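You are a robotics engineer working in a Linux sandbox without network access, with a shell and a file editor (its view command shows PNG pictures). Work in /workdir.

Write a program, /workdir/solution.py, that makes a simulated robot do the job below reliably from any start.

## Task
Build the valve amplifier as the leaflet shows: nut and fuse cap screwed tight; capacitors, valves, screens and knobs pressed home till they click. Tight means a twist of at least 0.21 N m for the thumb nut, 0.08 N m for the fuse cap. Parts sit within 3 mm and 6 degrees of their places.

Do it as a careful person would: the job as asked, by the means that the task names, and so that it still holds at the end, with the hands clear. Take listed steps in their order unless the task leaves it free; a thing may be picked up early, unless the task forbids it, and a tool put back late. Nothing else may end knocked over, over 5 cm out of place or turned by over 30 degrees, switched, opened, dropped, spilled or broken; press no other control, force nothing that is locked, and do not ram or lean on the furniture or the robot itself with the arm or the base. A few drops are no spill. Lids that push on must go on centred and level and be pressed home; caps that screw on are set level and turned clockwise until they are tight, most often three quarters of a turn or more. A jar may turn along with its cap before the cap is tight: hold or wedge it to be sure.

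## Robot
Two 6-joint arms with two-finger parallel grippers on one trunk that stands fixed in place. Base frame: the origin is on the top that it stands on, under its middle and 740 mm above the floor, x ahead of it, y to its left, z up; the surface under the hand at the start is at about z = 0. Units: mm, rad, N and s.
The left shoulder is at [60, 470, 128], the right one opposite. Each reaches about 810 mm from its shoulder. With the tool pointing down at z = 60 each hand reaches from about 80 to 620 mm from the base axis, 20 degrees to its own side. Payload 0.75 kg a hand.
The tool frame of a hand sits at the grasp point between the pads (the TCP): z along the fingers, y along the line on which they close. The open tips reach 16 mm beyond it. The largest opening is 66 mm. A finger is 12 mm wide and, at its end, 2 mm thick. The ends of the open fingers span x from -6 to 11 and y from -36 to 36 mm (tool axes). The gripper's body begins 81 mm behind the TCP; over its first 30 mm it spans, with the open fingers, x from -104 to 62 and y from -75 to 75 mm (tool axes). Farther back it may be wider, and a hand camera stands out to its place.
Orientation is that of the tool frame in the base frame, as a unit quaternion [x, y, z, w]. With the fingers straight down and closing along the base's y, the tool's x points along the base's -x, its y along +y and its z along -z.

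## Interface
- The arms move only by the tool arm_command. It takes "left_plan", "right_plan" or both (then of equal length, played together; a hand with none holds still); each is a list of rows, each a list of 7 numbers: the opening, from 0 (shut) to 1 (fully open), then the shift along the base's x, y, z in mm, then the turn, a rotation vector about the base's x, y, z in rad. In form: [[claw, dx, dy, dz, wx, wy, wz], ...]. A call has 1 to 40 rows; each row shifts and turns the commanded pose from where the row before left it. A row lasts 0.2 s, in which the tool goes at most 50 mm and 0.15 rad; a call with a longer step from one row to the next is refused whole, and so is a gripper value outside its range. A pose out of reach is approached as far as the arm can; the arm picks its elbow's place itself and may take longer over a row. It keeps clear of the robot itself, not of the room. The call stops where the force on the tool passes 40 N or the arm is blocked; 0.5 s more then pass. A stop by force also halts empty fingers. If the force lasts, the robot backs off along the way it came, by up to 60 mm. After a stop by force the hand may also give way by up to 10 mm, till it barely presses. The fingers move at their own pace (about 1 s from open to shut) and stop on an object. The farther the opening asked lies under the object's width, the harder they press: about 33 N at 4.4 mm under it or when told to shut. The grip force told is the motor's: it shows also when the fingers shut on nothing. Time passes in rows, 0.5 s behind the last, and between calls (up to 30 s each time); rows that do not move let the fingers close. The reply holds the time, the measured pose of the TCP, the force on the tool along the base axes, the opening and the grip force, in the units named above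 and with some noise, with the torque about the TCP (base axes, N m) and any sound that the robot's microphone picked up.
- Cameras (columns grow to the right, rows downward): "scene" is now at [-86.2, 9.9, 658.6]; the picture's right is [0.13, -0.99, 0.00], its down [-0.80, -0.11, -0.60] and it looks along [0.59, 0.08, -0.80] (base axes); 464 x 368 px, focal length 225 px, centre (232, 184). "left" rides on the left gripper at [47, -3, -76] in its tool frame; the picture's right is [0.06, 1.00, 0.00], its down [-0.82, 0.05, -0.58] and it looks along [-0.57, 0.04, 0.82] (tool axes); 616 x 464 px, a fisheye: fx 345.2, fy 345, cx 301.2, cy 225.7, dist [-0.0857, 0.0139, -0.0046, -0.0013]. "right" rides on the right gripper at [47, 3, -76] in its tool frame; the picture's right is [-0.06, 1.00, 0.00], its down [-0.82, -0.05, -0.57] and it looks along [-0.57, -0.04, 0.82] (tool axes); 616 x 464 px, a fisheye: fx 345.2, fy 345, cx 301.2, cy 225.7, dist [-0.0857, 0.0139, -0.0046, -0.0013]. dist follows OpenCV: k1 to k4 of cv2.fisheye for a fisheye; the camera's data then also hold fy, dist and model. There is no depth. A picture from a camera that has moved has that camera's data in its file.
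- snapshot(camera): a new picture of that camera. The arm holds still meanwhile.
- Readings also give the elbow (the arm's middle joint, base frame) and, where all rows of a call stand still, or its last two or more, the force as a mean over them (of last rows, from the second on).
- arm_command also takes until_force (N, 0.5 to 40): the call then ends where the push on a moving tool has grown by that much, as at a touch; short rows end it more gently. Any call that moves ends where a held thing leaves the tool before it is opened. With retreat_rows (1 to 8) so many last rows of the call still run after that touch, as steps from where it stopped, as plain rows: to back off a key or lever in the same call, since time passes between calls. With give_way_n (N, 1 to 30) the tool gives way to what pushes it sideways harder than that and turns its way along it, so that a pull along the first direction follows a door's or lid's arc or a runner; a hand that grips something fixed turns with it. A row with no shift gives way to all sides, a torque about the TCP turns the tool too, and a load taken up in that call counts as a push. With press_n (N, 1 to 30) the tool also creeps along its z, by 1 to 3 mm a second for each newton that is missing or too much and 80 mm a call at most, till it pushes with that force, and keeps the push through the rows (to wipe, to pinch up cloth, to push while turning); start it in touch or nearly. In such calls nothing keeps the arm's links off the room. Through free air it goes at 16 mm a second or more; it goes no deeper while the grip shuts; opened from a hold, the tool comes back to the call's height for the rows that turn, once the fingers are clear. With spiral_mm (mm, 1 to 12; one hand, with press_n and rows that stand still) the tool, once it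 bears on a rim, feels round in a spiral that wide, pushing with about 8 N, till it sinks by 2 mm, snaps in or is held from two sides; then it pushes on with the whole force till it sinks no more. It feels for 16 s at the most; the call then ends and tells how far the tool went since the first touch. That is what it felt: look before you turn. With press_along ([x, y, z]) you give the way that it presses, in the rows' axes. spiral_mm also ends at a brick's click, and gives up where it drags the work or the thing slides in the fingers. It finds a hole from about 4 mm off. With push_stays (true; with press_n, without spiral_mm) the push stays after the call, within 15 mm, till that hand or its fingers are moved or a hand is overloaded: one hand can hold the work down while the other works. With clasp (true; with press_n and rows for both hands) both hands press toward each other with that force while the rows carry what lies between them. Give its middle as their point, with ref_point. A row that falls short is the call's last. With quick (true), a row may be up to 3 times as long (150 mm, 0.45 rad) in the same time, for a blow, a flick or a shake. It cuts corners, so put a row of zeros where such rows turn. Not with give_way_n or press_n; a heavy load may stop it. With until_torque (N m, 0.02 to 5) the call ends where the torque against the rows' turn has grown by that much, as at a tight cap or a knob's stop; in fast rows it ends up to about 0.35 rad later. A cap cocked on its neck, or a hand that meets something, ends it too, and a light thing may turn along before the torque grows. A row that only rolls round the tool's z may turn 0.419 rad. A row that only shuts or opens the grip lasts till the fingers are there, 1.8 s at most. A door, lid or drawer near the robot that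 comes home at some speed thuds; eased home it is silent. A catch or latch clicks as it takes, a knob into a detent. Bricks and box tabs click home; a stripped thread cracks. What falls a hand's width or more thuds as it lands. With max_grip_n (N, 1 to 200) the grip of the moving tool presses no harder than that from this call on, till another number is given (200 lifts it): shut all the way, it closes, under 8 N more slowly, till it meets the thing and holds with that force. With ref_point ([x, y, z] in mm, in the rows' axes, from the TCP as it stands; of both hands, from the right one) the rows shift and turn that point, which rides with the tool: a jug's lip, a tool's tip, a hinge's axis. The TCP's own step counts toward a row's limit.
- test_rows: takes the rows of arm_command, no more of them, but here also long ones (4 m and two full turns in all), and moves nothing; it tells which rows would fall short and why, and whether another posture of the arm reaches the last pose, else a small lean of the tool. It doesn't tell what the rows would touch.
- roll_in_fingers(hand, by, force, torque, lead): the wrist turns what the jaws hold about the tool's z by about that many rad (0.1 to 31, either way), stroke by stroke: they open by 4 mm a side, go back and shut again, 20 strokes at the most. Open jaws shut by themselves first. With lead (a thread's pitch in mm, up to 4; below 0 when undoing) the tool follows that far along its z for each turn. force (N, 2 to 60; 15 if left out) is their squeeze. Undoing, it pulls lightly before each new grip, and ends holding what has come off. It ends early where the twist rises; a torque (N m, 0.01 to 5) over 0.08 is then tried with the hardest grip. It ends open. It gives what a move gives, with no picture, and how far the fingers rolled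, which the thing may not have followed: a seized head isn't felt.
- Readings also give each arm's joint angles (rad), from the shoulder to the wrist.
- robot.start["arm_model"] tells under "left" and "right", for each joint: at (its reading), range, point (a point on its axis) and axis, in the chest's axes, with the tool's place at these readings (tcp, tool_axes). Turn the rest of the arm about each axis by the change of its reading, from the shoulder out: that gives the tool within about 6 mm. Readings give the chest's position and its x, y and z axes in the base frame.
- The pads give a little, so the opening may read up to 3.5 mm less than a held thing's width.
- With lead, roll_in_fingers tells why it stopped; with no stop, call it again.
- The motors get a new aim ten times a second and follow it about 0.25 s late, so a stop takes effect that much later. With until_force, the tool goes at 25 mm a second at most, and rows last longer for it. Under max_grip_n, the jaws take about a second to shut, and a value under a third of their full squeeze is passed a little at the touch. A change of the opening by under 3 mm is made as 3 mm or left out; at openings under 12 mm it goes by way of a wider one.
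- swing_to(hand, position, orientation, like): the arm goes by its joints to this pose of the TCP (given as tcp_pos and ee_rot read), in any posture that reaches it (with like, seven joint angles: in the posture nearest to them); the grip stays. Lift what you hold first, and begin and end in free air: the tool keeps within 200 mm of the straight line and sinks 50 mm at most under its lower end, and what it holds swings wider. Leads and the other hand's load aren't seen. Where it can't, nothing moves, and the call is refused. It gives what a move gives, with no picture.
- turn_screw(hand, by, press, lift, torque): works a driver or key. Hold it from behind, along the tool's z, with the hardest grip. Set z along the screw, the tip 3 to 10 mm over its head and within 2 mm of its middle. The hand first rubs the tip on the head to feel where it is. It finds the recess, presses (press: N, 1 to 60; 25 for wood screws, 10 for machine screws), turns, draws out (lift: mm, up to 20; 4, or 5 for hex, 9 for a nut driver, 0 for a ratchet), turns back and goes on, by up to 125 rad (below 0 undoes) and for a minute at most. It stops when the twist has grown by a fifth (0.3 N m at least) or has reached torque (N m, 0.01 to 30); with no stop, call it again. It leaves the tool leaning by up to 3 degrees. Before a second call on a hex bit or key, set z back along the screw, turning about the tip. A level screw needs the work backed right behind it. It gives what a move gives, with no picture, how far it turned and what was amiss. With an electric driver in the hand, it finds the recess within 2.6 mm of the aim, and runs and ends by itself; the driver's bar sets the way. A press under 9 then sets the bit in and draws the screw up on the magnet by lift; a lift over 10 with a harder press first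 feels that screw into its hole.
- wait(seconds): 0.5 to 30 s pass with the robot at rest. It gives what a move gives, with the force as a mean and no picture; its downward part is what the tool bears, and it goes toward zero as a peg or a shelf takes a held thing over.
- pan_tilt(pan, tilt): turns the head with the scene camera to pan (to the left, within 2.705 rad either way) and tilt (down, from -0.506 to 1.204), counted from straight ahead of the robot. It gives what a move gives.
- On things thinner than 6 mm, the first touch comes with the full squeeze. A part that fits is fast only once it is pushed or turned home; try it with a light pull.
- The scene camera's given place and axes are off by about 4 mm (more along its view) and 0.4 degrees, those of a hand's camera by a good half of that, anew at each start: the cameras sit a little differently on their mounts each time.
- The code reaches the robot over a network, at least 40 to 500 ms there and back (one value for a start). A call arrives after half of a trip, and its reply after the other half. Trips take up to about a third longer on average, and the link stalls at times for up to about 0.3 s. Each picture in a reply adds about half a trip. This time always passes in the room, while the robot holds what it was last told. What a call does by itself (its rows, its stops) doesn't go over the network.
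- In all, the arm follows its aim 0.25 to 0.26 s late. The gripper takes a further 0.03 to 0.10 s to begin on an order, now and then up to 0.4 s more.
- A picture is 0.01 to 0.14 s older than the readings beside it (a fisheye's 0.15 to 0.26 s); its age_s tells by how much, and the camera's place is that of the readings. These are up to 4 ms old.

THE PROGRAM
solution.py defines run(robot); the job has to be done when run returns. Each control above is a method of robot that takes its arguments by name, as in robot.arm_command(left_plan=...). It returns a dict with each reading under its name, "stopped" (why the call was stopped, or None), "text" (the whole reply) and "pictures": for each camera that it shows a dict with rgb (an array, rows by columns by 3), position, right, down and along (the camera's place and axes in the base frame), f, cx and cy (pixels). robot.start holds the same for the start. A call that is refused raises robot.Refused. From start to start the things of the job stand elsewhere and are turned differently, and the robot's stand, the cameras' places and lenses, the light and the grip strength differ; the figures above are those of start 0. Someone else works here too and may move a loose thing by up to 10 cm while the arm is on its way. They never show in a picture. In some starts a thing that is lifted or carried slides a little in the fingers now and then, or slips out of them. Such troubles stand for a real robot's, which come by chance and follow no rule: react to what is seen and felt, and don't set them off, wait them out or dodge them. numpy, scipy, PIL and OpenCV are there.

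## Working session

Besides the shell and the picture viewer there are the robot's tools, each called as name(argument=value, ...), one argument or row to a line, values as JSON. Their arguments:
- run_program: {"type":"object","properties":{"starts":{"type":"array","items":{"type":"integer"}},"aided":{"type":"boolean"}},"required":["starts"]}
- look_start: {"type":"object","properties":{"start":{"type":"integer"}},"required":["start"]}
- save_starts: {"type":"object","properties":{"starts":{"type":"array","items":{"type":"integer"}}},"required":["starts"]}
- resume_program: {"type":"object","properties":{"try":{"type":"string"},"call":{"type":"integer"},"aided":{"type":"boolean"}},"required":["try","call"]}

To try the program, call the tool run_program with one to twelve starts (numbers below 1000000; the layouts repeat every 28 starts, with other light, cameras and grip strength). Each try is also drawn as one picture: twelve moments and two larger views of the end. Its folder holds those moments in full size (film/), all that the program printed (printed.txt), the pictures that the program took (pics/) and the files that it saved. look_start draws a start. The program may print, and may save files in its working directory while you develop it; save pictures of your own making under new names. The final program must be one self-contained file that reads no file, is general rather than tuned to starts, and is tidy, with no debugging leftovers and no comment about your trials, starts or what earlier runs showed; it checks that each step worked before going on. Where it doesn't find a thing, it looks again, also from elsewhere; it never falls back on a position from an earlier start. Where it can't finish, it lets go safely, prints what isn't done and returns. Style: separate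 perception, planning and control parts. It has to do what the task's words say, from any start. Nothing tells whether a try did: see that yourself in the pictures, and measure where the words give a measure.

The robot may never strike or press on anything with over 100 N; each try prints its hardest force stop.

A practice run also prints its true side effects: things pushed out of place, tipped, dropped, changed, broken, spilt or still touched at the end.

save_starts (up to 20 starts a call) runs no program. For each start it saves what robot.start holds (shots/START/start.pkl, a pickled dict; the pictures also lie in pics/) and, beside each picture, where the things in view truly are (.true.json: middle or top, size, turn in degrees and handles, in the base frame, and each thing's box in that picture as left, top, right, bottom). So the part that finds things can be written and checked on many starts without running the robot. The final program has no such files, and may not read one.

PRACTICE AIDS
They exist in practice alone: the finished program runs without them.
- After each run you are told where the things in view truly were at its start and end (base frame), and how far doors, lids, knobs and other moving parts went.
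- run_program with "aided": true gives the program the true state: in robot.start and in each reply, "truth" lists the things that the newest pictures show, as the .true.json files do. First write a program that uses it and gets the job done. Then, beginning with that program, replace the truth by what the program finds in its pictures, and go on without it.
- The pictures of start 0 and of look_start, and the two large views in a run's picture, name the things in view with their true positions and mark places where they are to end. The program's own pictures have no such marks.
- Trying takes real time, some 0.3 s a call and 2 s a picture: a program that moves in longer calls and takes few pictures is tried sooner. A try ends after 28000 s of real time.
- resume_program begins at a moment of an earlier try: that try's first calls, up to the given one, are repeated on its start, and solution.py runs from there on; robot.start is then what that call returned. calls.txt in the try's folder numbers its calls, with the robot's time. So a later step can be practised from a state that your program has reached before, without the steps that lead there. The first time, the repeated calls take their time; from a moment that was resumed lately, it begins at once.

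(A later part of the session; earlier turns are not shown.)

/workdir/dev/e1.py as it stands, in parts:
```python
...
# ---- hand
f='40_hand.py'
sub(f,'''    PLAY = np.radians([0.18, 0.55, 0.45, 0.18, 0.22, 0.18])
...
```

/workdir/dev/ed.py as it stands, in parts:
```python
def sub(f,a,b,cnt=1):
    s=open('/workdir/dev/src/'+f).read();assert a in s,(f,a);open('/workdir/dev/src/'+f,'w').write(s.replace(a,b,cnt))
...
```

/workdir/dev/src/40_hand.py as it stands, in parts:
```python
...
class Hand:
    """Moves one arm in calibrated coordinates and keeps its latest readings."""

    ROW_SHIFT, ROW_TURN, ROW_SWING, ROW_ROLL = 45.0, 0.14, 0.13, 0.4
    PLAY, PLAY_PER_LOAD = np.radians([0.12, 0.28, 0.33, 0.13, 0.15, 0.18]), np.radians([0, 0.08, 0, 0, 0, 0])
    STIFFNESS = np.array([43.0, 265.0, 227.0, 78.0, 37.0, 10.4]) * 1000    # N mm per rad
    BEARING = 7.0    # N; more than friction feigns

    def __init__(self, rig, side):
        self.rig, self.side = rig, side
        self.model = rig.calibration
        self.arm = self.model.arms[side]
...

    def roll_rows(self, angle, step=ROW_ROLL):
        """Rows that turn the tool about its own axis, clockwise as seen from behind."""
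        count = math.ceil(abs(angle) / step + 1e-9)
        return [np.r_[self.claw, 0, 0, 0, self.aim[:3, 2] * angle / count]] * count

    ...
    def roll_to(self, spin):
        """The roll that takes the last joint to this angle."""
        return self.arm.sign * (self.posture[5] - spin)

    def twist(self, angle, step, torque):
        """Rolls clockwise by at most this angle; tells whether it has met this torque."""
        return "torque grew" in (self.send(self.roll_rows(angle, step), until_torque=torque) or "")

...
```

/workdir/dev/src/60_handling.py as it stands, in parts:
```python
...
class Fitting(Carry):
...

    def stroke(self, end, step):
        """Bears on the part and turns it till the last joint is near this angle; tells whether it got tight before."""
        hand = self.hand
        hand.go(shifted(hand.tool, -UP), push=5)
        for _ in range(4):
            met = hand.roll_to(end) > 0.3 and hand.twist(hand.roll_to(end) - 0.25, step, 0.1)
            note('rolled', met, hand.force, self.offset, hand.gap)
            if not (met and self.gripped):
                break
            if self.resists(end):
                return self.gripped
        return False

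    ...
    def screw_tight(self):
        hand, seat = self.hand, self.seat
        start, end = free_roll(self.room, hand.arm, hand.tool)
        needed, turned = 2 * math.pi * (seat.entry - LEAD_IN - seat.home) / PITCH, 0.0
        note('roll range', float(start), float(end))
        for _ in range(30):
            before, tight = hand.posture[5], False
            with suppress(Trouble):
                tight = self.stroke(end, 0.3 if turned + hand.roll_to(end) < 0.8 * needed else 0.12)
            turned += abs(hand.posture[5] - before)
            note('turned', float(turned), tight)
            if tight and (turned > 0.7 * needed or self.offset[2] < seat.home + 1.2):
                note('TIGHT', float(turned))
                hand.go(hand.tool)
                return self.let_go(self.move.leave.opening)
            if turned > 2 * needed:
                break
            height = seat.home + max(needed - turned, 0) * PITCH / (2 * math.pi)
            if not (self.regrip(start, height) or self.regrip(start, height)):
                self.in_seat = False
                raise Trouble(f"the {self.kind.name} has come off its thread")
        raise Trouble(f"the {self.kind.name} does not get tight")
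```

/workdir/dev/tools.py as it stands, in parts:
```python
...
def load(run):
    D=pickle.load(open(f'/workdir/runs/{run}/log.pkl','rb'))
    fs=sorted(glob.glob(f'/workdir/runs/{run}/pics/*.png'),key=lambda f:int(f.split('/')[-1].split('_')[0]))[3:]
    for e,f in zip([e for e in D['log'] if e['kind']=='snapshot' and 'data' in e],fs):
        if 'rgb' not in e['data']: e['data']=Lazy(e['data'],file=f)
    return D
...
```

```bash
cd /workdir/dev; cat src/00_head.py src/05_kit.py src/30_room.py src/32_moves.py
```

```text
"""Builds the valve amplifier as its leaflet shows."""
import math
from contextlib import suppress
from dataclasses import dataclass
from functools import cached_property, lru_cache
from itertools import cycle, islice

import cv2
import numpy as np
from scipy.spatial.transform import Rotation


# =====================================================================================================
# The kit and the hands (mm). The chassis frame has x from V1 to V6, y towards the back, z up from the table.
# =====================================================================================================

DECK = 40.0
DECK_HALF = (160.0, 100.0)
RIM_TOP = 49.0
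BOLT, BOLT_TOP, PAD_RADIUS = (-108.0, 60.0), 92.0, 30.5
FUSE_HOLDER, HOLDER_TOP = (117.5, 62.0), 58.0
VALVE_RINGS = {"V1": (-134.0, -6.0, 12.0, 14.9), "V2": (-80.0, -6.0, 9.4, 12.0), "V3": (-28.0, -6.0, 9.4, 12.0),
               "V4": (24.0, -6.0, 9.4, 12.0), "V5": (79.0, -6.0, 13.9, 16.9), "V6": (135.0, -6.0, 13.9, 16.9)}
CLIP_RINGS = {"C1": (-20.0, 62.0, 16.5), "C2": (45.0, 62.0, 16.5)}
DIALS, DIAL_RADIUS, SHAFT_TOP = {"GAIN": (-70.0, -66.0), "TONE": (0.0, -66.0), "LEVEL": (70.0, -66.0)}, 17.0, 52.0
LEAFLET_SIZE, LEAFLET_LEAN = (420.0, 300.0), math.radians(30)

SIDES = ("left", "right")
MAX_GAP = 66.0
TIP, TIP_EDGES, PAD = 16.0, np.array([-6.0, 11.0]), np.array([3.0, 0.0, 9.5])
CAMERA_MOUNTS = {"left": ((-28.10, -26.45, 83.60), (47.0, -2.8, -75.75)),
                 "right": ((-26.88, -28.53, 90.17), (47.0, 2.8, -75.75))}


# =====================================================================================================
# Planning: clearance, paths and views
# =====================================================================================================

FINGER_BALLS = np.array([(x, y, z, r) for xs, y, z, r in (
    ((-4.5, 7.5), 1.3, 14.5, 1.5), ((-3.5, 7.5), 2.6, 8.0, 2.6), ((-3.0, 7.5), 4.3, 0.0, 4.0), ((-5.0, 8.0), 6.8, -10.0, 6.0),
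    ((-7.0, 8.0), 10.5, -24.0, 8.5), ((-10.0, 9.0), 15.0, -40.0, 12.0), ((-15.0, 15.0), 18.0, -60.0, 15.0)) for x in xs])
BODY_BALLS = np.array([(x, y, -91.0, 19.0) for x in (-14, 9) for y in (-60, -30, 0, 30, 60)]
                      + [(50, 0, -83, 13), (33, 0, -86, 10), (-86, -10, -117, 26), (-86, 10, -117, 26), (-50, 0, -120, 22),
                         (-5, 0, -125, 35), (-5, 0, -170, 40), (0, 0, -205, 42)])
NO_BALLS = np.zeros((0, 4))


def hand_balls(gap, load=NO_BALLS):
    """Balls (centre, radius) in the tool frame that fill the hand and what it holds."""
    finger = FINGER_BALLS + [0, gap / 2, 0, 0]
    return np.r_[finger, finger * [1, -1, 1, 1], BODY_BALLS, load]


def ball_centres(tools, balls):
    return balls[:, :3] @ np.swapaxes(tools[..., :3, :3], -1, -2) + tools[..., None, :3, 3]


def corner_distance(sideways, lengthways):
    """The signed distance from a prism, given those from its outline and from its ends."""
    return np.sqrt(np.maximum(sideways, 0) ** 2 + np.maximum(lengthways, 0) ** 2) + np.minimum(np.maximum(sideways, lengthways), 0)


class Room:
    """What the arms have to keep clear of."""

    CELL = 5.0
    CORNER = np.array([-100.0, -900.0])
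    CLUTTER_HEIGHT = 95.0
    ROBOT_POSTS = [(0, 0, 59, 52), (0, 0, 45, 105), (-8, 0, 28, 700), (60, 470, 105, 25), (60, -470, 105, 25),
                   (60, 470, 98, 215), (60, -470, 98, 215)]

    def __init__(self, calibration, leaflet, wall):
        self.calibration, self.leaflet, self.wall = calibration, leaflet, wall
        self.parts, self.filled = [], []
        steps = np.meshgrid(np.arange(180), np.arange(380), [0], indexing="ij")
        self.cells = np.stack(steps, -1)[:, :, 0] * self.CELL + np.r_[self.CORNER, 0]
        self.bare = np.zeros(self.cells.shape[:2], bool)
        self.to_clutter = np.full(self.bare.shape, -50.0, np.float32)

    def update_clutter(self):
        """Whatever place was neither seen bare nor is taken by a known thing may hold someone else's things."""
        self.bare |= self.from_known(self.cells + 8 * UP, self.cylinders()) < 14
        clutter = cv2.morphologyEx(np.uint8(~self.bare), cv2.MORPH_OPEN, np.ones((3, 3)))
        outside, inside = (cv2.distanceTransform(mask, cv2.DIST_L2, 5) for mask in (1 - clutter, clutter))
        self.to_clutter = (outside - inside) * np.float32(self.CELL)

    @property
    def seated(self):
        return [Part.at(seat.kind, seat.frame(self.calibration.chassis, seat.home)) for seat in self.filled]

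    def loose(self, kind):
        return [part for part in self.parts if payload(part).kind is kind]

    def cylinders(self, without=None):
        """Rows of middle, axis, radius and half height for the robot's posts, the chassis's fittings and the parts."""
        fittings = ([(*BOLT, 3, BOLT_TOP), (*FUSE_HOLDER, 7, HOLDER_TOP)] + [(*at, 3, SHAFT_TOP) for at in DIALS.values()]
                    + [(x, y, r + 1, RIM_TOP) for x, y, *_, r in (*VALVE_RINGS.values(), *CLIP_RINGS.values())])
        rows = [(x, y, top / 2, *UP, r, top / 2) for x, y, r, top in self.ROBOT_POSTS]
        rows += [(*carry(self.calibration.chassis, [x, y, top / 2]), *UP, r, top / 2) for x, y, r, top in fittings]
        rows += [row for part in (*self.parts, *self.seated) if part is not without for row in part.cylinders()]
        return np.array(rows)

    def from_furniture(self, points):
        """Distances from the chassis's box, the wall and the leaflet: a leaning board on a base, propped up from behind."""
        box = np.abs(carry(inverse(self.calibration.chassis), points)) - [*DECK_HALF, DECK]
        x, y, z = np.moveaxis(carry(inverse(self.leaflet), points), -1, 0)
        before, over = z * math.sin(LEAFLET_LEAN) - x * math.cos(LEAFLET_LEAN), z - LEAFLET_SIZE[1] * math.cos(LEAFLET_LEAN)
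        beside, wedge = np.abs(y) - LEAFLET_SIZE[0] / 2, np.maximum(before, over)
        return np.min([corner_distance(corner_distance(box[..., 0], box[..., 1]), box[..., 2]),
                       corner_distance(beside, np.maximum(wedge, np.minimum(-before - 12, z - 8))),
                       corner_distance(beside + 35, wedge), self.wall - points[..., 0]], 0)

    def from_clutter(self, points):
        sideways = sample(self.to_clutter, ((points[..., :2] - self.CORNER) / self.CELL)[..., ::-1], -50)
        return corner_distance(sideways, points[..., 2] - self.CLUTTER_HEIGHT)

    def from_known(self, points, cylinders):
        if points.size > 30000:
            return np.concatenate([self.from_known(half, cylinders) for half in np.array_split(points.reshape(-1, 3), 2)]).reshape(points.shape[:-1])
        flat, cylinders = points.reshape(-1, 3).astype(np.float32), cylinders.astype(np.float32)
        middles, axes = cylinders[:, :3], cylinders[:, 3:6]
        along = flat @ axes.T - (middles * axes).sum(1)
        squared = (flat ** 2).sum(1)[:, None] - 2 * flat @ middles.T + (middles ** 2).sum(1) - along ** 2
        near = corner_distance(np.sqrt(np.maximum(squared, 0)) - cylinders[:, 6], np.abs(along) - cylinders[:, 7]).min(1)
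        return np.minimum(near, self.from_furniture(flat)).reshape(points.shape[:-1])

    def distances(self, points, cylinders):
        """How far points lie from the nearest thing that stands on the table."""
        return np.minimum(self.from_known(points, cylinders), self.from_clutter(points))

    def clearances(self, tools, balls, cylinders):
        """For each tool pose and each ball, its clearance from things and its height over the table."""
        centres = ball_centres(tools, balls)
        return self.distances(centres, cylinders) - balls[:, 3], centres[..., 2] - balls[:, 3]

    def least_clearance(self, tools, balls, cylinders):
        return np.minimum(*self.clearances(tools, balls, cylinders)).min(-1)

    def in_work_area(self, points):
        """Which points lie over the part of the table where this job's things can be."""
        free = [np.hypot(points[..., 0] - x, points[..., 1] - y) > radius for x, y, radius, _ in self.ROBOT_POSTS]
        return (np.all(free, 0) & (np.abs(points[..., 0] - 360) < 360) & (self.from_furniture(points) > 0)
                & (np.abs(carry(inverse(self.leaflet), points)[..., 1]) < 570))

    def hidden(self, eye, points):
        """Which points the chassis or the leaflet hide from an eye."""
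        steps = (eye - points)[..., None, :] * np.array([0.03, 0.07, 0.12, 0.2, 0.3, 0.45, 0.6, 0.8])[:, None]
        return (self.from_furniture(points[..., None, :] + steps) < 0).any(-1)


def travel_time(start, end):
    """Roughly how many seconds a move between two postures takes."""
    change = np.abs(end - start)
    return np.maximum(2.0 * change[..., :3].max(-1), 1.4 * change[..., 3:].max(-1))


def transit(room, arm, start, end, balls, margin):
    """Postures that lead from one to another, with the arm raised no more than needed to keep clear on the way."""
    share = np.linspace(0, 1, 5 + int(6 * travel_time(start, end)))
    cylinders, best = room.cylinders(), None
    for lift, ramp in [(0.0, 1)] + [(lift, ramp) for lift in (0.08, 0.16, 0.25, 0.35, 0.5, 0.7) for ramp in (0.3, 0.1)]:
        hump = np.sin(np.clip(np.minimum(share, 1 - share) / ramp, 0, 1) * math.pi / 2)
        progress = np.clip(1.2 * share - 0.1, 0, 1) if ramp == 0.1 else share
        path = start + progress[:, None] * (end - start) + hump[:, None] * lift * np.array([0, -1, 0.3, 0, 0.4, 0])
        path = np.clip(path, np.minimum(arm.LOW + 0.1, np.minimum(start, end)), np.maximum(arm.HIGH - 0.1, np.maximum(start, end)))
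        tools = np.array([arm.forward(q) for q in path])
        clear = room.least_clearance(tools, balls, cylinders)
        from_ends = [np.linalg.norm(tools[:, :3, 3] - tools[i, :3, 3], axis=1) for i in (0, -1)]
        wanted = np.minimum(margin, np.minimum(clear[0] + 0.2 * from_ends[0], clear[-1] + 0.2 * from_ends[1]) - 2)
        lack = (wanted - clear).max()
        if best is None or lack < best[0] - 1:
            best = lack, path
        if lack <= 0:
            break
    return best[1][1:]


class ViewPlanner:
    """Picks the hand-camera views that tell most about the arms' errors or about the unseen table."""

    def __init__(self, room, side, template):
        self.room, self.side, self.template = room, side, template
        arm, mount = room.calibration.arms[side], room.calibration.mount(side)
        random = np.random.default_rng(0)
        tools = np.array([pose(rotation(heading(towards) * lean) @ hand_turn(out * arm.sign + math.pi + spin),
                               arm.shoulder * [1, 1, 0] + heading(out * arm.sign) * far + UP * height)
                          for out, far, height, spin, towards, lean in random.uniform(
                              [-1.55, 170, 160, -2.2, 0, 0], [0.5, 640, 250, 2.2, 2 * math.pi, 0.85], (3500, 6))])
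        x, y, z = carry(inverse(room.leaflet), tools[:, :3, 3]).T
        self.tools = tools[(arm.ease(tools) > 0) & (np.abs(y) < 560) & (x < z * math.tan(LEAFLET_LEAN) - 110)]
        self.postures, self.cameras = arm.solve(self.tools), self.tools @ mount
        self.unused = np.ones(len(self.tools), bool)
        self.refresh()

    def refresh(self, load=NO_BALLS):
        self.clear = self.room.least_clearance(self.tools, hand_balls(MAX_GAP, load), self.room.cylinders())

    def sight(self, points, farthest):
        """Which views see which points from near and steeply enough."""
        rows = []
        for cameras in np.array_split(self.cameras, 20):
            rays = points - cameras[:, None, :3, 3]
            distance = np.linalg.norm(rays, axis=-1)
            free = sample(self.template.margin, self.template.pixels(rays @ cameras[:, :3, :3]), 1) == 0
            rows.append(free & (distance < farthest) & (rays[..., 2] < -0.55 * distance))
        return np.concatenate(rows)

    def choose(self, gains, now, least_clear):
        value = np.where(self.unused & (self.clear > least_clear), gains / (4 + travel_time(now, self.postures)), -1)
        index = value.argmax()
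        self.unused[index] = False
        return index if value[index] > 0 else None

    def for_calibration(self, now):
        model = self.room.calibration
        rings = MARKS.points[MARKS.kinds != MARKS.BORDER][::12]
        share = self.sight(carry(model.chassis, np.r_[rings, MARKS.points[MARKS.owners == "edge"][::5]]), 520).mean(1)
        if sum(sighting[0] == self.side for sighting in model.sightings) < 2:
            return self.choose(share ** 4 * (share > 0.2), now, 55)
        gains = np.zeros(len(share))
        for i in np.flatnonzero(share > min(0.4, 0.6 * share.max())):
            gains[i] = model.worth(self.side, self.postures[i]) ** 2
        return self.choose(gains, now, 35)

    def for_table(self, cover, now):
        gains = cover.sum(1)
        return self.choose(gains * (gains >= 6), now, 35)

    def coverage(self, points):
        """Which views show which points of the table well."""
        sight = self.sight(points, 400)
        views, spots = np.nonzero(sight & (self.room.from_furniture(points) < 90))
        sight[views, spots] = ~self.room.hidden(self.cameras[views, :3, 3], points[spots])
        return sight


def lookouts_around_origin():
    """Tool poses, leaning every way, whose camera has the origin in free view between or behind the open fingers."""
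    leans = [np.zeros(3)] + [heading(k * math.pi / 4) * lean for lean in (0.3, 0.55) for k in range(8)]
    turns = [rotation(lean) @ hand_turn(k * math.pi / 12) for lean in leans for k in range(24)]
    return np.array([pose(turn, -turn @ spot) for turn in turns for spot in ((-15, 0, 95), (-45, 0, 90), (-75, 0, 75), (-20, 0, 140))])


LOOKOUTS = lookouts_around_origin()


def lookout(room, side, part, stance, tried):
    """A tool pose near the stance for a close look at a part, from another side than the tried eyes; None if there is none.

    A lying capacitor or screen has to show an end, which tells its way round; any other part is looked at from above.
    """
    arm, tools = room.calibration.arms[side], shifted(LOOKOUTS, part.middle)
    tools = tools[arm.ease(tools) > 0]
    if not len(tools):
        return None
    eyes = (tools @ room.calibration.mount(side))[:, :3, 3]
    sights = unit(eyes - part.middle)
    costs = travel_time(arm.solve(stance), arm.solve(tools)) + 0.03 * np.maximum(np.linalg.norm(eyes - part.middle, axis=1) - 200, 0)
    if part.state == LYING and part.kind in TUBES:
        facing = np.abs(sights @ part.axis)
        costs += 20 * np.maximum(0.64 - facing, 0) + 10 * np.maximum(0.7 - sights[:, 2], 0)
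    else:
        costs += 15 * np.maximum(0.9 - sights[:, 2], 0)
    for eye in tried:
        costs += 15 * np.maximum(0.5 - np.linalg.norm(sights - unit(eye - part.middle), axis=1), 0)
    best = np.argsort(costs)[:400]
    clear = room.least_clearance(tools[best], hand_balls(MAX_GAP), room.cylinders())
    ends = part.foot + np.array([[0], [part.kind.height]]) * part.axis
    rays = ends[:, None] + (eyes[best, None, None] - ends[:, None]) * np.linspace(0.08, 0.7, 9)[:, None]
    in_view = room.from_known(rays, room.cylinders(without=part)).min((1, 2))
    costs = np.where(clear > 12, costs[best] + 0.3 * np.maximum(28 - clear, 0) + 0.4 * np.clip(6 - in_view, 0, 12), np.inf)
    return tools[best[costs.argmin()]] if np.isfinite(costs.min()) else None


# =====================================================================================================
# Planning: grips, and the way of a part to its seat
# =====================================================================================================

# For each kind: the width that the fingers meet, the height of their tips in a grip from above, and that of a slanted grip.
HOLDS = {TRANSFORMER: (58, 6, 15), DISC: (21.6, 4.8, 8), NUT: (28, 3.5, 7), FUSE: (6.3, 20, 25), FUSE_CAP: (22, 9, 15),
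         CAPACITOR: (30, 20, 28), SCREEN: (29, 25, 31), GREEN_VALVE: (20, 19, 30), RED_VALVE: (26, 29, 38),
         BLACK_VALVE: (31, 40, 47), RED_KNOB: (23, 7, 11), BLUE_KNOB: (23, 7, 11), YELLOW_KNOB: (23, 7, 11)}
UPRIGHT_SLANTS, REACHING_SLANTS = (0, 10, -10, 20, -20, 28, -28), (35, 42)
RAISING_SLANTS = (36, 43, 50, -48, -55, -61)
RELAYING_SLANTS = (75, -75, 90, -90, 105, -105, 128, -128, 142, -142)
SPINS = np.array([pose(rotation(UP * angle)) for angle in np.arange(48) * math.pi / 24])


class Grip:
    """How a part sits in the fingers: they close across its axis, and slant by so many degrees from it."""

    def __init__(self, kind, slant):
        self.kind, self.slant = kind, slant
        self.width, tips, height = HOLDS[kind]
        turn = hand_turn(0, math.radians(slant))
        place = -turn @ (PAD * [kind not in (NUT, FUSE_CAP), 1, 1])
        corners = place + TIP * turn[:, 2] + TIP_EDGES[:, None] * turn[:, 0]
        if slant in UPRIGHT_SLANTS + REACHING_SLANTS:
            place[2] += tips - corners[:, 2].min()
        else:
            beyond = max((np.sign(slant) * corners[:, 0]).max() - kind.radius + 2.5, 0)
            place += [-np.sign(slant) * beyond, 0, height]
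        self.tool = pose(turn, place)

    @property
    def load(self):
        """Balls in the tool frame that fill the part."""
        kind = self.kind
        heights = np.linspace(0.3 * min(kind.radius, kind.height), kind.height - 0.3 * min(kind.radius, kind.height), 4)
        if kind.height > 1.5 * kind.radius:
            centres, radius = heights[:, None] * UP, kind.radius
        else:
            radius = kind.height / 2 + 1
            centres = (kind.radius - radius + 2) * SPINS[::6, :3, 0] + UP * kind.height / 2
        return np.c_[carry(inverse(self.tool), centres), np.full(len(centres), radius)]


def lowest_tip(tool):
    """The height of the lowest corner of the fingertips."""
    return tool[2, 3] + TIP * tool[2, 2] + (TIP_EDGES * tool[2, 0]).min()


def payload(part):
    """What the fingers take of a find."""
    return Part(FUSE, part.foot + UP * FUSE_IN_STAND, UP) if part.kind is FUSE_STAND else part


def aligned(tool, held, foot, axis):
    """The pose near that of the tool which puts the part held in it on this foot and axis."""
    frame = tool @ held
    return nudged(frame, np.r_[foot - frame[:3, 3], turn_between(frame[:3, 2], axis)]) @ inverse(held)


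def free_roll(room, arm, tool):
    """The angles of the last joint between which the hand can roll from this pose: back first, then forth."""
    angles = np.arange(-60, 61) * 0.1
    tools = tool @ np.array([pose(rotation(UP * angle)) for angle in angles])
    spin = arm.solve(tool)[5] - arm.sign * angles
    free = (room.least_clearance(tools, BODY_BALLS, room.cylinders()) > 10) & (np.abs(spin) < 2.75)
    return spin[60 - np.argmin(np.r_[free[59::-1], False])], spin[60 + np.argmin(np.r_[free[61:], False])]


@dataclass
class Stance:
    """Where a hand stands to take or leave a part, and how far it opens there."""

    tool: np.ndarray
    opening: float


@dataclass
class Move:
    """One carry of a part, to its seat or to a stop on the table."""

    side: str
    grip: Grip
    take: Stance
    leave: Stance
    stop: Part
    cost: float


class MovePlanner:
    """Finds the safest chain of carries from where a part is to its seat, with stops on the table to change the grip or the hand."""

    HOVER, STOP_COST = 50.0, 14.0

    def __init__(self, room, part, seat, shunned, favoured=None):
        """Grips (side, slant) that have failed are shunned, and the hand that has just looked at the part is favoured."""
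        self.room, self.seat, self.shunned, self.favoured = room, seat, shunned, favoured
        self.part = payload(part)
        self.fitting_slants = (0,) if seat.way == SCREW else UPRIGHT_SLANTS + REACHING_SLANTS * (seat.kind is FUSE)
        self.cylinders = room.cylinders(without=part)

    def finger_costs(self, tools, grip):
        """For each tool pose, the cost and size of the opening that best keeps the fingers off the neighbours."""
        openings, costs = np.minimum(grip.width + np.array([16, 10, 6]), MAX_GAP), []
        for opening, extra in zip(openings, (0, 1, 3)):
            things, table = self.room.clearances(tools, hand_balls(opening)[:2 * len(FINGER_BALLS)], self.cylinders)
            near = things.min(-1)
            costs.append(np.where((near > -3) & (table.min(-1) > 1), extra + 0.5 * np.maximum(4 - near, 0) ** 2, np.inf))
        return np.min(costs, 0), openings[np.argmin(costs, 0)]

    def view_costs(self, tools):
        """Costs for the hand's camera looking out over the chassis's edge and not across its deck."""
        seen = carry(inverse(self.room.calibration.chassis), tools[:, :3, 3] - 90 * tools[:, :3, 0])
        return np.clip((np.abs(seen[:, :2]) - DECK_HALF).max(1) / 12, 0, 4)

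    def rate(self, arm, grip, frames, rise, in_the_open=False, at_seat=False):
        """For each frame of the part, the cost of the best stance, its tool pose and its opening."""
        tools = frames[:, None] @ SPINS[::4 if in_the_open else 1] @ grip.tool
        roll = np.abs(tools[..., 2, 1])
        usable = (tools[..., 2, 2] < (-0.55 if grip.slant > 0 else -0.45)) & (roll < (0.01 if in_the_open else 0.51))
        ease = np.full(usable.shape, -1.0)
        ease[usable] = np.minimum(arm.ease(tools[usable]), arm.ease(shifted(tools[usable], UP * rise)) + 0.05)
        usable = ease > (0 if in_the_open else -0.1)
        costs, openings = np.full(usable.shape, np.inf), np.full(usable.shape, min(grip.width + 24, MAX_GAP), float)
        if usable.any():
            q, chosen, ease, roll = arm.solve(tools[usable]), tools[usable], ease[usable], roll[usable]
            raised = ball_centres(chosen, BODY_BALLS) + UP * rise * np.array([0.5, 1.0])[:, None, None, None]
            body = np.minimum(self.room.least_clearance(chosen, BODY_BALLS, self.cylinders),
                              (self.room.from_furniture(raised) - BODY_BALLS[:, 3]).min((0, 2)))
            costs[usable] = (np.where(body > 1, 0.04 * np.maximum(22 - body, 0) ** 2 + 12 * np.maximum(7 - body, 0), np.inf)
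                             + 25 * np.maximum(0.25 - ease, 0) + 300 * np.maximum(-ease, 0) + 40 * roll ** 2 + 5 * roll
                             + np.abs(q) @ [0, 0, 0, 0.5, 0, 0.4] + 4 * np.maximum(0.8 - q[:, 4], 0))
            if not in_the_open:
                extra, openings[usable] = self.finger_costs(chosen, grip)
                costs[usable] += extra + at_seat * self.view_costs(chosen)
        best = np.arange(len(frames)), costs.argmin(1)
        return costs[best], tools[best], openings[best]

    def stops(self, count, lying):
        """Poses of the part at free places of the table that lie near its way."""
        spots = self.room.cells[::8, ::8].reshape(-1, 3)
        spots = spots[self.room.in_work_area(spots)]
        kind = self.part.kind
        free = self.room.distances(spots + UP * 10, self.cylinders) - (kind.height / 2 if lying else kind.radius)
        target = self.seat.frame(self.room.calibration.chassis, 0)[:3, 3]
        detour = np.linalg.norm(spots - self.part.middle, axis=1) + np.linalg.norm(spots - target, axis=1)
        order = np.argsort(detour + 6 * np.maximum(60 - free, 0))
        order = order[free[order] > 22][:count]
        extras = 0.004 * detour[order] + 0.1 * np.maximum(50 - free[order], 0)
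        if not lying:
            return [Part(kind, spot, UP) for spot in spots[order]], extras
        axes = SPINS[::6, :3, 0]
        return ([Part(kind, spot + UP * kind.radius - axis * kind.height / 2, axis) for spot in spots[order] for axis in axes],
                np.repeat(extras, len(axes)))

    def search(self, slants, stops, extras):
        """The first carry of the cheapest chain over these stops, or None."""
        start, end = self.part.frame, self.seat.frame(self.room.calibration.chassis, self.seat.home)
        between = np.array([stop.frame for stop in stops]).reshape(-1, 4, 4)
        holds, rated = [(side, Grip(self.part.kind, slant)) for side in SIDES for slant in slants], []
        for side, grip in holds:
            arm = self.room.calibration.arms[side]
            here = self.rate(arm, grip, start[None], self.HOVER + 15 * bool(self.part.seat))
            there = self.rate(arm, grip, end[None], self.seat.clear - self.seat.home + 15, at_seat=True)
            here[0][0] += 12 * self.shunned.count((side, grip.slant)) + 4 * (self.favoured not in (side, None))
            there[0][0] += 0.004 * grip.slant ** 2 + 0.25 * abs(grip.slant)
            if grip.slant not in self.fitting_slants:
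                there[0][0] = np.inf
            rated.append([np.concatenate(v) for v in zip(here, there, self.rate(arm, grip, between, self.HOVER, True))])
        costs = np.array([cost for cost, _, _ in rated])
        to_go = np.r_[np.inf, 0.0, np.full(len(stops), np.inf)]
        for _ in range(3):
            onward = (costs + to_go).min(1)
            to_go[2:] = (costs[:, 2:] + onward[:, None]).min(0) + self.STOP_COST + extras
        totals = costs[:, :1] + costs + to_go
        hold, node = np.unravel_index(totals.argmin(), totals.shape)
        if not np.isfinite(totals[hold, node]):
            return None
        take, leave = (Stance(rated[hold][1][i], rated[hold][2][i]) for i in (0, node))
        return Move(*holds[hold], take, leave, stops[node - 2] if node > 1 else None, totals[hold, node])

    def plan(self):
        """The next carry, or None if no hand gets at the part."""
        best = self.search(self.fitting_slants, [], np.zeros(0))
        if (best is None or best.cost > 1.5 * self.STOP_COST) and self.part.kind is not FUSE:
            best = self.search(UPRIGHT_SLANTS + RAISING_SLANTS, *self.stops(90, False))
        if best is None or best.cost > 3.5 * self.STOP_COST:
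            (standing, a), (lying, b) = self.stops(40, False), self.stops(25, True)
            wider = self.search(UPRIGHT_SLANTS + RAISING_SLANTS + RELAYING_SLANTS, standing + lying, np.r_[a, b])
            best = min(filter(None, (best, wider)), key=lambda move: move.cost, default=None)
        return best

    def refuge(self, move):
        """A free place on the table where the part can be stood with the grip of this carry, and the stance there."""
        stops, extras = self.stops(90, False)
        frames = np.array([stop.frame for stop in stops]).reshape(-1, 4, 4)
        costs, tools, openings = self.rate(self.room.calibration.arms[move.side], move.grip, frames, self.HOVER, True)
        if not np.isfinite(costs).any():
            return self.part, move.take
        best = (costs + extras).argmin()
        return stops[best], Stance(tools[best], openings[best])
```

```bash
cd /workdir/dev; sed -n 50,135p src/60_handling.py; cat src/50_scout.py; cat dbg.py
```

```text
        hand = self.hand
        self.reach_down()
        hand.shut()
        if self.gripped or self.source.seat:
            self.room.parts.remove(self.source)
        self.check_grip()
        held = inverse(hand.tool) @ payload(self.source).frame
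        self.grasp = self.held = nudged(held, np.r_[0, -held[1, 3], 0, turn_between(held[:3, 2], unit(held[:3, 2] * [1, 0, 1]))])
        note('taken', held[:3, 3], held[:3, 2] * 57.3, held=self.held, kind=self.kind.name)
        hand.load = self.move.grip.load
        if self.source.kind is FUSE_STAND:
            self.room.parts.append(Part(EMPTY_STAND, self.source.foot, UP))
            hand.rise(22, 20.0)
        elif self.source.seat:
            hand.rise(self.source.seat.clear - self.source.seat.home + 8, 25.0)
        hand.rise(45)
        self.check_grip()

    def let_go(self, opening):
        height = 45 if self.held is None else self.part.top + 28 - lowest_tip(self.hand.tool)
        self.hand.load, self.held = NO_BALLS, None
        self.hand.open_to(opening)
        self.hand.rise(height)

    def set_down(self, stop, stance):
        hand = self.hand
        goal = aligned(stance.tool, self.held, payload(stop).foot, stop.axis)
        hand.come_over(shifted(goal, UP * 25), 20)
        self.check_grip()
        hand.settle(shifted(goal, UP * 14), 1 if self.kind is FUSE else 4, 4)
        for _ in range(3):
            hand.touch_down(hand.tool[2, 3] - goal[2, 3] + 22)
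            note('touch', 'z off', hand.tool[2, 3] - goal[2, 3], hand.force)
            if hand.tool[2, 3] - goal[2, 3] < 4.5:
                break
        self.check_grip()
        self.room.parts.append(Part(stop.kind, np.r_[self.part.foot[:2], stop.foot[2]], stop.axis, way_round=1.0))
        self.let_go(stance.opening)

    def deliver(self):
        self.set_down(self.move.stop, self.move.leave)

    def back_out(self):
        """After a trouble: puts back what is still in the fingers, gets the hand clear and looks for what was lost."""
        if self.held is not None and self.gripped and not self.in_seat:
            with suppress(Trouble):
                self.hand.rise(30)
                if self.source.seat or self.source.kind is FUSE_STAND:
                    self.set_down(*MovePlanner(self.room, self.source, self.seat, []).refuge(self.move))
                else:
                    self.set_down(self.source, self.move.take)
                return
        lost, place = self.held is not None and not self.in_seat, self.hand.tool[:3, 3]
        self.let_go(self.move.leave.opening if self.in_seat else self.move.take.opening)
        if lost:
            self.scout.search(self.kind, place, Scout.NEAR)


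class Fitting(Carry):
    """A carry that ends with the part made fast in its seat."""

    PECK_ROUNDS = [[np.zeros(2)] * 2 + [radius * heading(math.radians(first + 120 * k))[:2] for k in range(3)]
                   for radius, first in ((1.0, 30), (1.0, 90), (1.8, 0))]
    TIP_MIDDLE = np.array([3.5, 0.0, TIP])

    def __init__(self, scout, source, move, seat):
        super().__init__(scout, source, move, seat)
        self.chassis, self.aside = self.room.calibration.chassis, np.zeros(2)

    @property
    def offset(self):
        """How far the part's foot is beside its seat, in the chassis's axes, and its height."""
        return carry(inverse(self.seat.frame(self.chassis, 0)), self.part.foot)

    @property
    def depth(self):
        """How far the part's foot is below the entry of its seat."""
        return self.seat.entry - self.offset[2]

    def goal(self, height, aside=(0, 0)):
        """The tool pose that puts the part's foot at this height over its seat."""
        frame = self.seat.frame(self.chassis, height)
        return aligned(self.move.leave.tool, self.held, carry(frame, [*(self.aside + aside), 0]), frame[:3, 2])

    def look(self):
        """Sees in one picture how the part sits in the fingers and where the chassis is; tells whether it was made out."""


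# =====================================================================================================
# Control: looking around
# =====================================================================================================

class Scout:
    """Takes the cameras around: calibrates the arms, maps the table and keeps track of the parts."""

    NEAR, EVERYWHERE = 150, 2000

    def __init__(self, rig):
        self.rig, self.model = rig, rig.calibration
        self.room, self.spots, self.views = None, None, {}

    def find_furniture(self):
        for pan in (None, 0.0, 0.35, -0.35):
            if pan is not None:
                self.rig.call("pan_tilt", pan=pan, tilt=1.0)
            picture = self.rig.overview()
            chassis = find_chassis(picture)
            if chassis is not None:
                self.model.new_chassis_place(chassis)
                leaflet = find_leaflet(picture, chassis)
                room = self.room = self.rig.room = Room(self.model, leaflet, find_wall(picture, leaflet) - 8)
                spots = room.cells[::4, ::4].reshape(-1, 3) + UP * 10
                self.spots = spots[room.in_work_area(spots) & (np.abs(spots[:, 0] - 350) < 320) & (room.from_furniture(spots) > 12)]
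                return
        raise Trouble("the chassis is not to be seen")

    def set_up_camera(self, hand):
        picture = Picture(self.rig.robot.start["pictures"][hand.side])
        picture.block_fingers(picture.place @ inverse(self.model.mounts[hand.side]), MAX_GAP)
        wood = self.spots[~self.room.hidden(picture.eye, self.spots) & (self.room.from_furniture(self.spots) > 25)]
        hand.balance = white_balance(picture, wood)
        self.views[hand.side] = ViewPlanner(self.room, hand.side, picture)

    def view(self, hand, index):
        """A picture from one of the planned views, or from as far towards it as the arm gets."""
        try:
            hand.travel(self.views[hand.side].postures[index], rest=3)
        except Trouble:
            hand.send(hand.still(3))
        return hand.look()

    def sight_chassis(self, picture, rough):
        """Adds what the picture tells of the chassis to the calibration; tells whether it was made out."""
        side, joints, _ = picture.taken
        camera = inverse(self.model.chassis) @ picture.place
        if rough:
            camera = search_chassis(picture, camera)
        camera, information, share = track_chassis(picture, camera, picture.blocked, [], np.array([10] * 3 + [0.1] * 3))
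        if share > 0.6:
            self.model.add(side, joints, camera, information)
        return share > 0.6

    def survey_with(self, hand, unseen):
        """Calibrates one arm on the chassis, then looks at the unseen spots of its side. Returns the pictures."""
        side, views = hand.side, self.views[hand.side]
        cover, pictures, sighted = views.coverage(self.spots), [], 0
        while sighted < 6:
            index = views.for_calibration(hand.posture)
            if index is None or len(pictures) > 14:
                raise Trouble(f"the {side} hand's camera does not make out the chassis")
            pictures.append(self.view(hand, index))
            sighted += self.sight_chassis(pictures[-1], sighted < 3)
            unseen &= ~cover[index] | (sighted < 3)
        own = (self.spots[:, 1] > self.model.chassis[1, 3] - 40) | (side == "right")
        for _ in range(10):
            index = views.for_table(cover[:, unseen & own], hand.posture)
            if index is None:
                break
            pictures.append(self.view(hand, index))
            self.sight_chassis(pictures[-1], False)
            unseen &= ~cover[index]
        hand.park()
        self.model.mounts[side] = camera_seat(pictures, self.model.mounts[side])
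        for _ in range(3):
            self.model.refit()
        return pictures

    def survey(self):
        for hand in self.rig.hands.values():
            hand.correct(hand.parking, 200, 0)
        self.find_furniture()
        unseen, pictures = np.ones(len(self.spots), bool), []
        for hand in self.rig.hands.values():
            self.set_up_camera(hand)
            pictures += self.survey_with(hand, unseen)
        for picture in pictures:
            self.rig.place(picture)
        self.book(take_stock(pictures, self.room, KIT), pictures)

    def book(self, parts, pictures):
        self.room.parts += parts
        for picture in pictures:
            self.room.bare |= bare_cells(picture, self.room.cells)
        self.room.update_clutter()

    def search(self, kind, near, radius):
        """Takes new pictures of the table around a place and books a part of this kind that they show, however it lies."""
        spots = self.spots[np.linalg.norm((self.spots - near)[:, :2], axis=1) < radius]
        unseen, pictures = np.ones(len(spots), bool), []
        for side in sorted(SIDES, key=lambda side: np.linalg.norm(self.model.arms[side].shoulder - near)):
            hand, views = self.rig.hands[side], self.views[side]
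            hand.claw = 1.0
            views.refresh()
            cover = views.coverage(spots)
            for _ in range(10):
                index = views.for_table(cover[:, unseen], hand.posture)
                if index is None:
                    break
                pictures.append(self.view(self.rig.use(side), index))
                unseen &= ~cover[index]
        if kind is FUSE and not self.room.loose(EMPTY_STAND):
            kind = FUSE_STAND
        found = take_stock(pictures, self.room, {kind: 1}, self.room.parts, any_state=kind is not FUSE_STAND)
        note('search', kind.name, radius, [(f.middle, f.state, round(f.fit, 2)) for f in found])
        self.book(found, pictures)

    def inspect(self, part, move):
        """Looks at a part from close by, if need be from several sides, and books it as it is seen."""
        hand, eyes, found = self.rig.use(move.side), [], False
        hand.claw = 1.0
        while len(eyes) < 2 + found:
            tool = lookout(self.room, hand.side, part, move.take.tool, eyes)
            if tool is None:
                raise Trouble(f"the {hand.side} hand gets no view of the {part.kind.name}")
            hand.travel(hand.arm.solve(tool), rest=3)
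            picture = hand.look()
            eyes.append(picture.eye)
            seen = seen_close(picture, part)
            note('look', part.kind.name, seen.state, 'fit', float(seen.fit), 'view', seen.view, 'way', float(part.way_round), float(seen.way_round), 'moved', seen.middle - part.middle, 'turn', math.degrees(math.acos(np.clip(seen.axis @ part.axis, -1, 1))))
            if seen.fit > 0.17:
                self.room.parts[self.room.parts.index(part)] = seen
                part, found = seen, True
                if part.state != LYING or part.way_round > 0.35:
                    break
        if not found:
            self.room.parts.remove(part)
            self.search(payload(part).kind, part.middle, self.NEAR)
            raise Trouble(f"the {part.kind.name} is not where it was")
        return part

    def chassis_seen(self, picture, held, doubt):
        """The chassis frame as a hand's camera sees it past the part in the fingers, or None.

        The chassis may have slid on the table by about so many mm.
        """
        side, joints, _ = picture.taken
        guess = inverse(self.model.chassis) @ picture.place
        blocked = picture.behind([row for part in (*self.room.parts, *self.room.seated, held) for row in part.cylinders()])
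        for slid in (False, True):
            camera, information, share = track_chassis(picture, slide_chassis(picture, guess, doubt) if slid else guess, blocked,
                                                       ["BOLT"] * bool(self.room.filled), np.array([2.0] * 3 + [0.008] * 3))
            note('track', float(share), 'shift', (picture.place @ inverse(camera) @ inverse(self.model.chassis) @ np.r_[held.foot, 1])[:3] - held.foot)
            if share > (0.45 if slid else 0.6):
                self.model.new_chassis_place(picture.place @ inverse(camera))
                self.model.add(side, joints, camera, information)
                self.rig.place(picture)
                return picture.place @ inverse(camera)
        return None

    def find_chassis_again(self, hand, kind, held):
        """Looks for the chassis from further off, with a part held in the fingers."""
        views = self.views[hand.side]
        views.refresh(hand.load)
        for doubt in (16, 45, 45):
            index = views.for_calibration(hand.posture)
            if index is not None:
                picture = self.view(hand, index)
                if self.chassis_seen(picture, Part.at(kind, hand.tool @ held), doubt) is not None:
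                    return
        raise Trouble("the chassis is not where it was")
import pickle, time, traceback, random, resource
LOG=[];_call=Rig.call;_look=Hand.look;_build=Builder.build;STATE={};RIG=[]
QUIET=('_tcp_pos','_ee_rot','_ft_force','_moment','_finger_gap','_grasp_force','_joint angles','_elbow','chest ','head pan','joints allow','mean force','stops so far')
def VARIANT(name,options):
    v=random.SystemRandom().choice(options);note('variant',name,v);return v
def save():
    rig=RIG[0];room=rig.room
    pickle.dump(dict(log=LOG,cal=rig.calibration.__dict__|{'arms':None},leaflet=room.leaflet if room else None,wall=room.wall if room else 2000,bare=room.bare if room else None),open('log.pkl','wb'))
def note(*a,**k):
    STATE.update(k)
    if a[0]=='=====': STATE['step']=a[1];save()
    if a[0]=='picture':
        if a[1]: LOG[-1]['tag']=a[1]+' '+STATE.get('step','')
        return
    if a[0] in('look','track'): LOG[-1]['tag']=a[0]+' '+STATE.get('step','')
    t=[e['o']['t'] for e in LOG[-5:] if 't' in e['o']]
    open('notes.txt','a').write('[%d %.0fs] '%(len(LOG),t[-1] if t else 0)+' '.join(str(x) if not isinstance(x,float) else '%.2f'%x for x in a).replace('array','')+'\n')
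    if a[0] in('GIVEN UP','CRASH'): print(*a)
def call(self,control,**a):
    r=_call(self,control,**a)
    if r.get('t',0)>3600: raise RuntimeError('too long')
    a={k:np.array(v,np.float32) if 'plan' in k else v for k,v in a.items()}
    extra=' | '.join(l for l in r['text'].split('\n') if l.strip() and not any(k in l for k in QUIET) and not l.startswith('t:') and not l.startswith('truth'))
    LOG.append(dict(kind=control,args=a,o={k:v for k,v in r.items() if k not in('pictures','text','truth') and 'chest' not in k and 'elbow' not in k},tool={h:x.tool for h,x in self.hands.items()},text=extra if control!='snapshot' else '',tag='',chassis=self.calibration.chassis if self.calibration.chassis_places else None,state=dict(STATE)))
    if control!='snapshot' and (extra or r['stopped']): note('   ',(extra or r['stopped'])[:150])
    if control=='snapshot':
        LOG[-1]['data']={k:v for k,v in r['pictures'][a['camera']].items() if k!='rgb'}
        if 'truth' in r: LOG[-1]['truth']=[(t['name'],t['centre'],t.get('tilt'),t.get('foot_top_z')) for t in r['truth']]
        if self.room: LOG[-1].update(parts=[(p.kind.name,p.foot,p.axis) for p in self.room.parts],filled=[s.name for s in self.room.filled])
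    return r
def look(self):
    p=_look(self);LOG[-1].update(place=p.place,side=self.side,gap=self.gap,joints=self.joints,mount=self.model.mount(self.side),balance=self.balance);return p
def build(self):
    RIG.append(self.rig)
    try: _build(self)
    except Exception: print(traceback.format_exc());note('CRASH')
    note('END','cpu',time.process_time(),'MB',resource.getrusage(resource.RUSAGE_SELF).ru_maxrss//1024);save()
Rig.call=call;Hand.look=look;Builder.build=build
np.set_printoptions(precision=1,suppress=True,linewidth=170)
```

```bash
cd /workdir/dev; export OMP_NUM_THREADS=1; time timeout 560 python3 mock.py 009_start9 2>&1 | tail -15; grep -c . /tmp/mock/notes.txt
```

```text
  File "solution.py", line 2438, in do
  File "solution.py", line 2268, in deliver
  File "solution.py", line 2372, in screw_tight
  File "solution.py", line 2336, in stroke
  File "solution.py", line 1781, in twist
  File "solution.py", line 1703, in send
  File "solution.py", line 2502, in call
  File "solution.py", line 1835, in call
  File "/workdir/dev/mock.py", line 25, in arm_command
    w=np.linalg.norm(r[4:]);assert w<=.15 or (w<=.419 and not r[1:4].any() and np.linalg.norm(np.cross(unit(r[4:]),s.aim[h][:3,2]))<.01),r
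                                   ^^^^^^^^^^^^^^^^^^^^^^^^^^^^^^^^^^^^^^^^^^^^^^^^^^^^^^^^^^^^^^^^^^^^^^^^^^^^^^^^^^^^^^^^^^^^^^^^^^^^^
AssertionError: [ 0.   0.   0.   0.   0.  -0.  -0.3]

CRASH
t 132.20000000000056
63
real	0m14.072s
user	0m12.571s
sys	0m1.171s
```

```bash
cd /workdir/dev; cat tools.py | head -30; cat > t94.py <<'E'
import sys,glob,pickle,numpy as np
from scipy.spatial.transform import Rotation as R
out=[];ref=0
for d in sorted(glob.glob('/workdir/runs/02[34]_start*')):
    try: D=pickle.load(open(d+'/log.pkl','rb'))
    except Exception as e: continue
    L=D['log']
    ref+=open(d+'/notes.txt').read().count('refuses')
    for i,e in enumerate(L):
        for h in('left','right'):
            pl=e['args'].get(h+'_plan')
            if pl is None: continue
            w=np.linalg.norm(pl[:,4:],axis=1)
            if w.max()>0.151:
                j=i-1
                while h+'_ee_rot' not in L[j]['o']: j-=1
                z=R.from_quat(L[j]['o'][h+'_ee_rot']).as_matrix()[:,2]
                a=pl[w.argmax(),4:]/w.max()
                out.append(np.degrees(np.arcsin(np.linalg.norm(np.cross(a,z)))))
print(len(out),np.percentile(out,[10,50,90,99,100]),ref)
E
python3 t94.py
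```

```text
import numpy as np, pickle, cv2
from scipy.spatial.transform import Rotation as Rot
import glob
class Lazy(dict):
    def __missing__(self,k):
        if k=='rgb': return cv2.imread(self['file'])[...,::-1].copy()
        raise KeyError(k)
def load(run):
    D=pickle.load(open(f'/workdir/runs/{run}/log.pkl','rb'))
    fs=sorted(glob.glob(f'/workdir/runs/{run}/pics/*.png'),key=lambda f:int(f.split('/')[-1].split('_')[0]))[3:]
    for e,f in zip([e for e in D['log'] if e['kind']=='snapshot' and 'data' in e],fs):
        if 'rgb' not in e['data']: e['data']=Lazy(e['data'],file=f)
    return D
def snaps(D,h=None):
    return [(e['h'],e['o']['pictures'][e['h']],e['last']) for e in D['log'] if e['kind']=='snap' and (e['h']==h if h else e['h']!='scene')]
def campose(p):
    R=np.array([p['right'],p['down'],p['along']]).T
    u,_,vt=np.linalg.svd(R); return u@vt,np.array(p['position'])
def proj(p,X,R=None,t=None):
    if R is None: R,t=campose(p)
    Y=(X-t)@R
    if 'dist' not in p: return np.stack([p['f']*Y[...,0]/Y[...,2]+p['cx'],p['f']*Y[...,1]/Y[...,2]+p['cy']],-1)
    r=np.hypot(Y[...,0],Y[...,1])+1e-9; th=np.arctan2(r,Y[...,2]); k=p['dist']; t2=th*th
    d=th*(1+t2*(k[0]+t2*(k[1]+t2*(k[2]+t2*k[3]))))/r
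    return np.stack([p['f']*Y[...,0]*d+p['cx'],p['fy']*Y[...,1]*d+p['cy']],-1)
def sheet(ims,cols,name,scale=1,labels=None):
    ims=[cv2.resize(i,None,fx=scale,fy=scale,interpolation=cv2.INTER_CUBIC if scale>1 else cv2.INTER_AREA) if scale!=1 else i for i in ims]
    h=max(i.shape[0] for i in ims);w=max(i.shape[1] for i in ims);rows=-(-len(ims)//cols)
    W=np.zeros((rows*h,cols*w,3),np.uint8)
    for k,i in enumerate(ims):
240 [0.42178607 1.01013131 1.51118466 1.99326565 2.44538051] 0
```

```bash
cd /workdir/dev; cat > e6.py <<'E'
from ed import *
sub('40_hand.py','ROW_SHIFT, ROW_TURN, ROW_SWING, ROW_ROLL = 45.0, 0.14, 0.13, 0.4','ROW_SHIFT, ROW_TURN, ROW_SWING = 45.0, 0.14, 0.13')
sub('40_hand.py','def roll_rows(self, angle, step=ROW_ROLL):','def roll_rows(self, angle, step=ROW_TURN):')
sub('60_handling.py','def stroke(self, end, step):','def stroke(self, end):')
sub('60_handling.py','hand.twist(hand.roll_to(end) - 0.25, step, 0.1)','hand.twist(hand.roll_to(end) - 0.25, 0.13, 0.1)')
sub('60_handling.py','tight = self.stroke(end, 0.3 if turned + hand.roll_to(end) < 0.8 * needed else 0.12)','tight = self.stroke(end)')
E
cat ed.py; python3 e6.py; python3 build.py dbg.py;  export OMP_NUM_THREADS=1; time timeout 560 python3 mock.py 009_start9 2>&1 | tail -15; grep -c . /tmp/mock/notes.txt
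```

```text
def sub(f,a,b,cnt=1):
    s=open('/workdir/dev/src/'+f).read();assert a in s,(f,a);open('/workdir/dev/src/'+f,'w').write(s.replace(a,b,cnt))
def between(f,a,b,new):
    s=open('/workdir/dev/src/'+f).read();i=s.index(a);j=s.index(b,i) if b else len(s);open('/workdir/dev/src/'+f,'w').write(s[:i]+new+s[j:])
The amplifier is built.
t 1608.4000000001126
637
422:[541 1106s] TROUBLE the right hand does not get where it is to be
real	1m6.809s
user	1m5.266s
sys	0m1.524s
```

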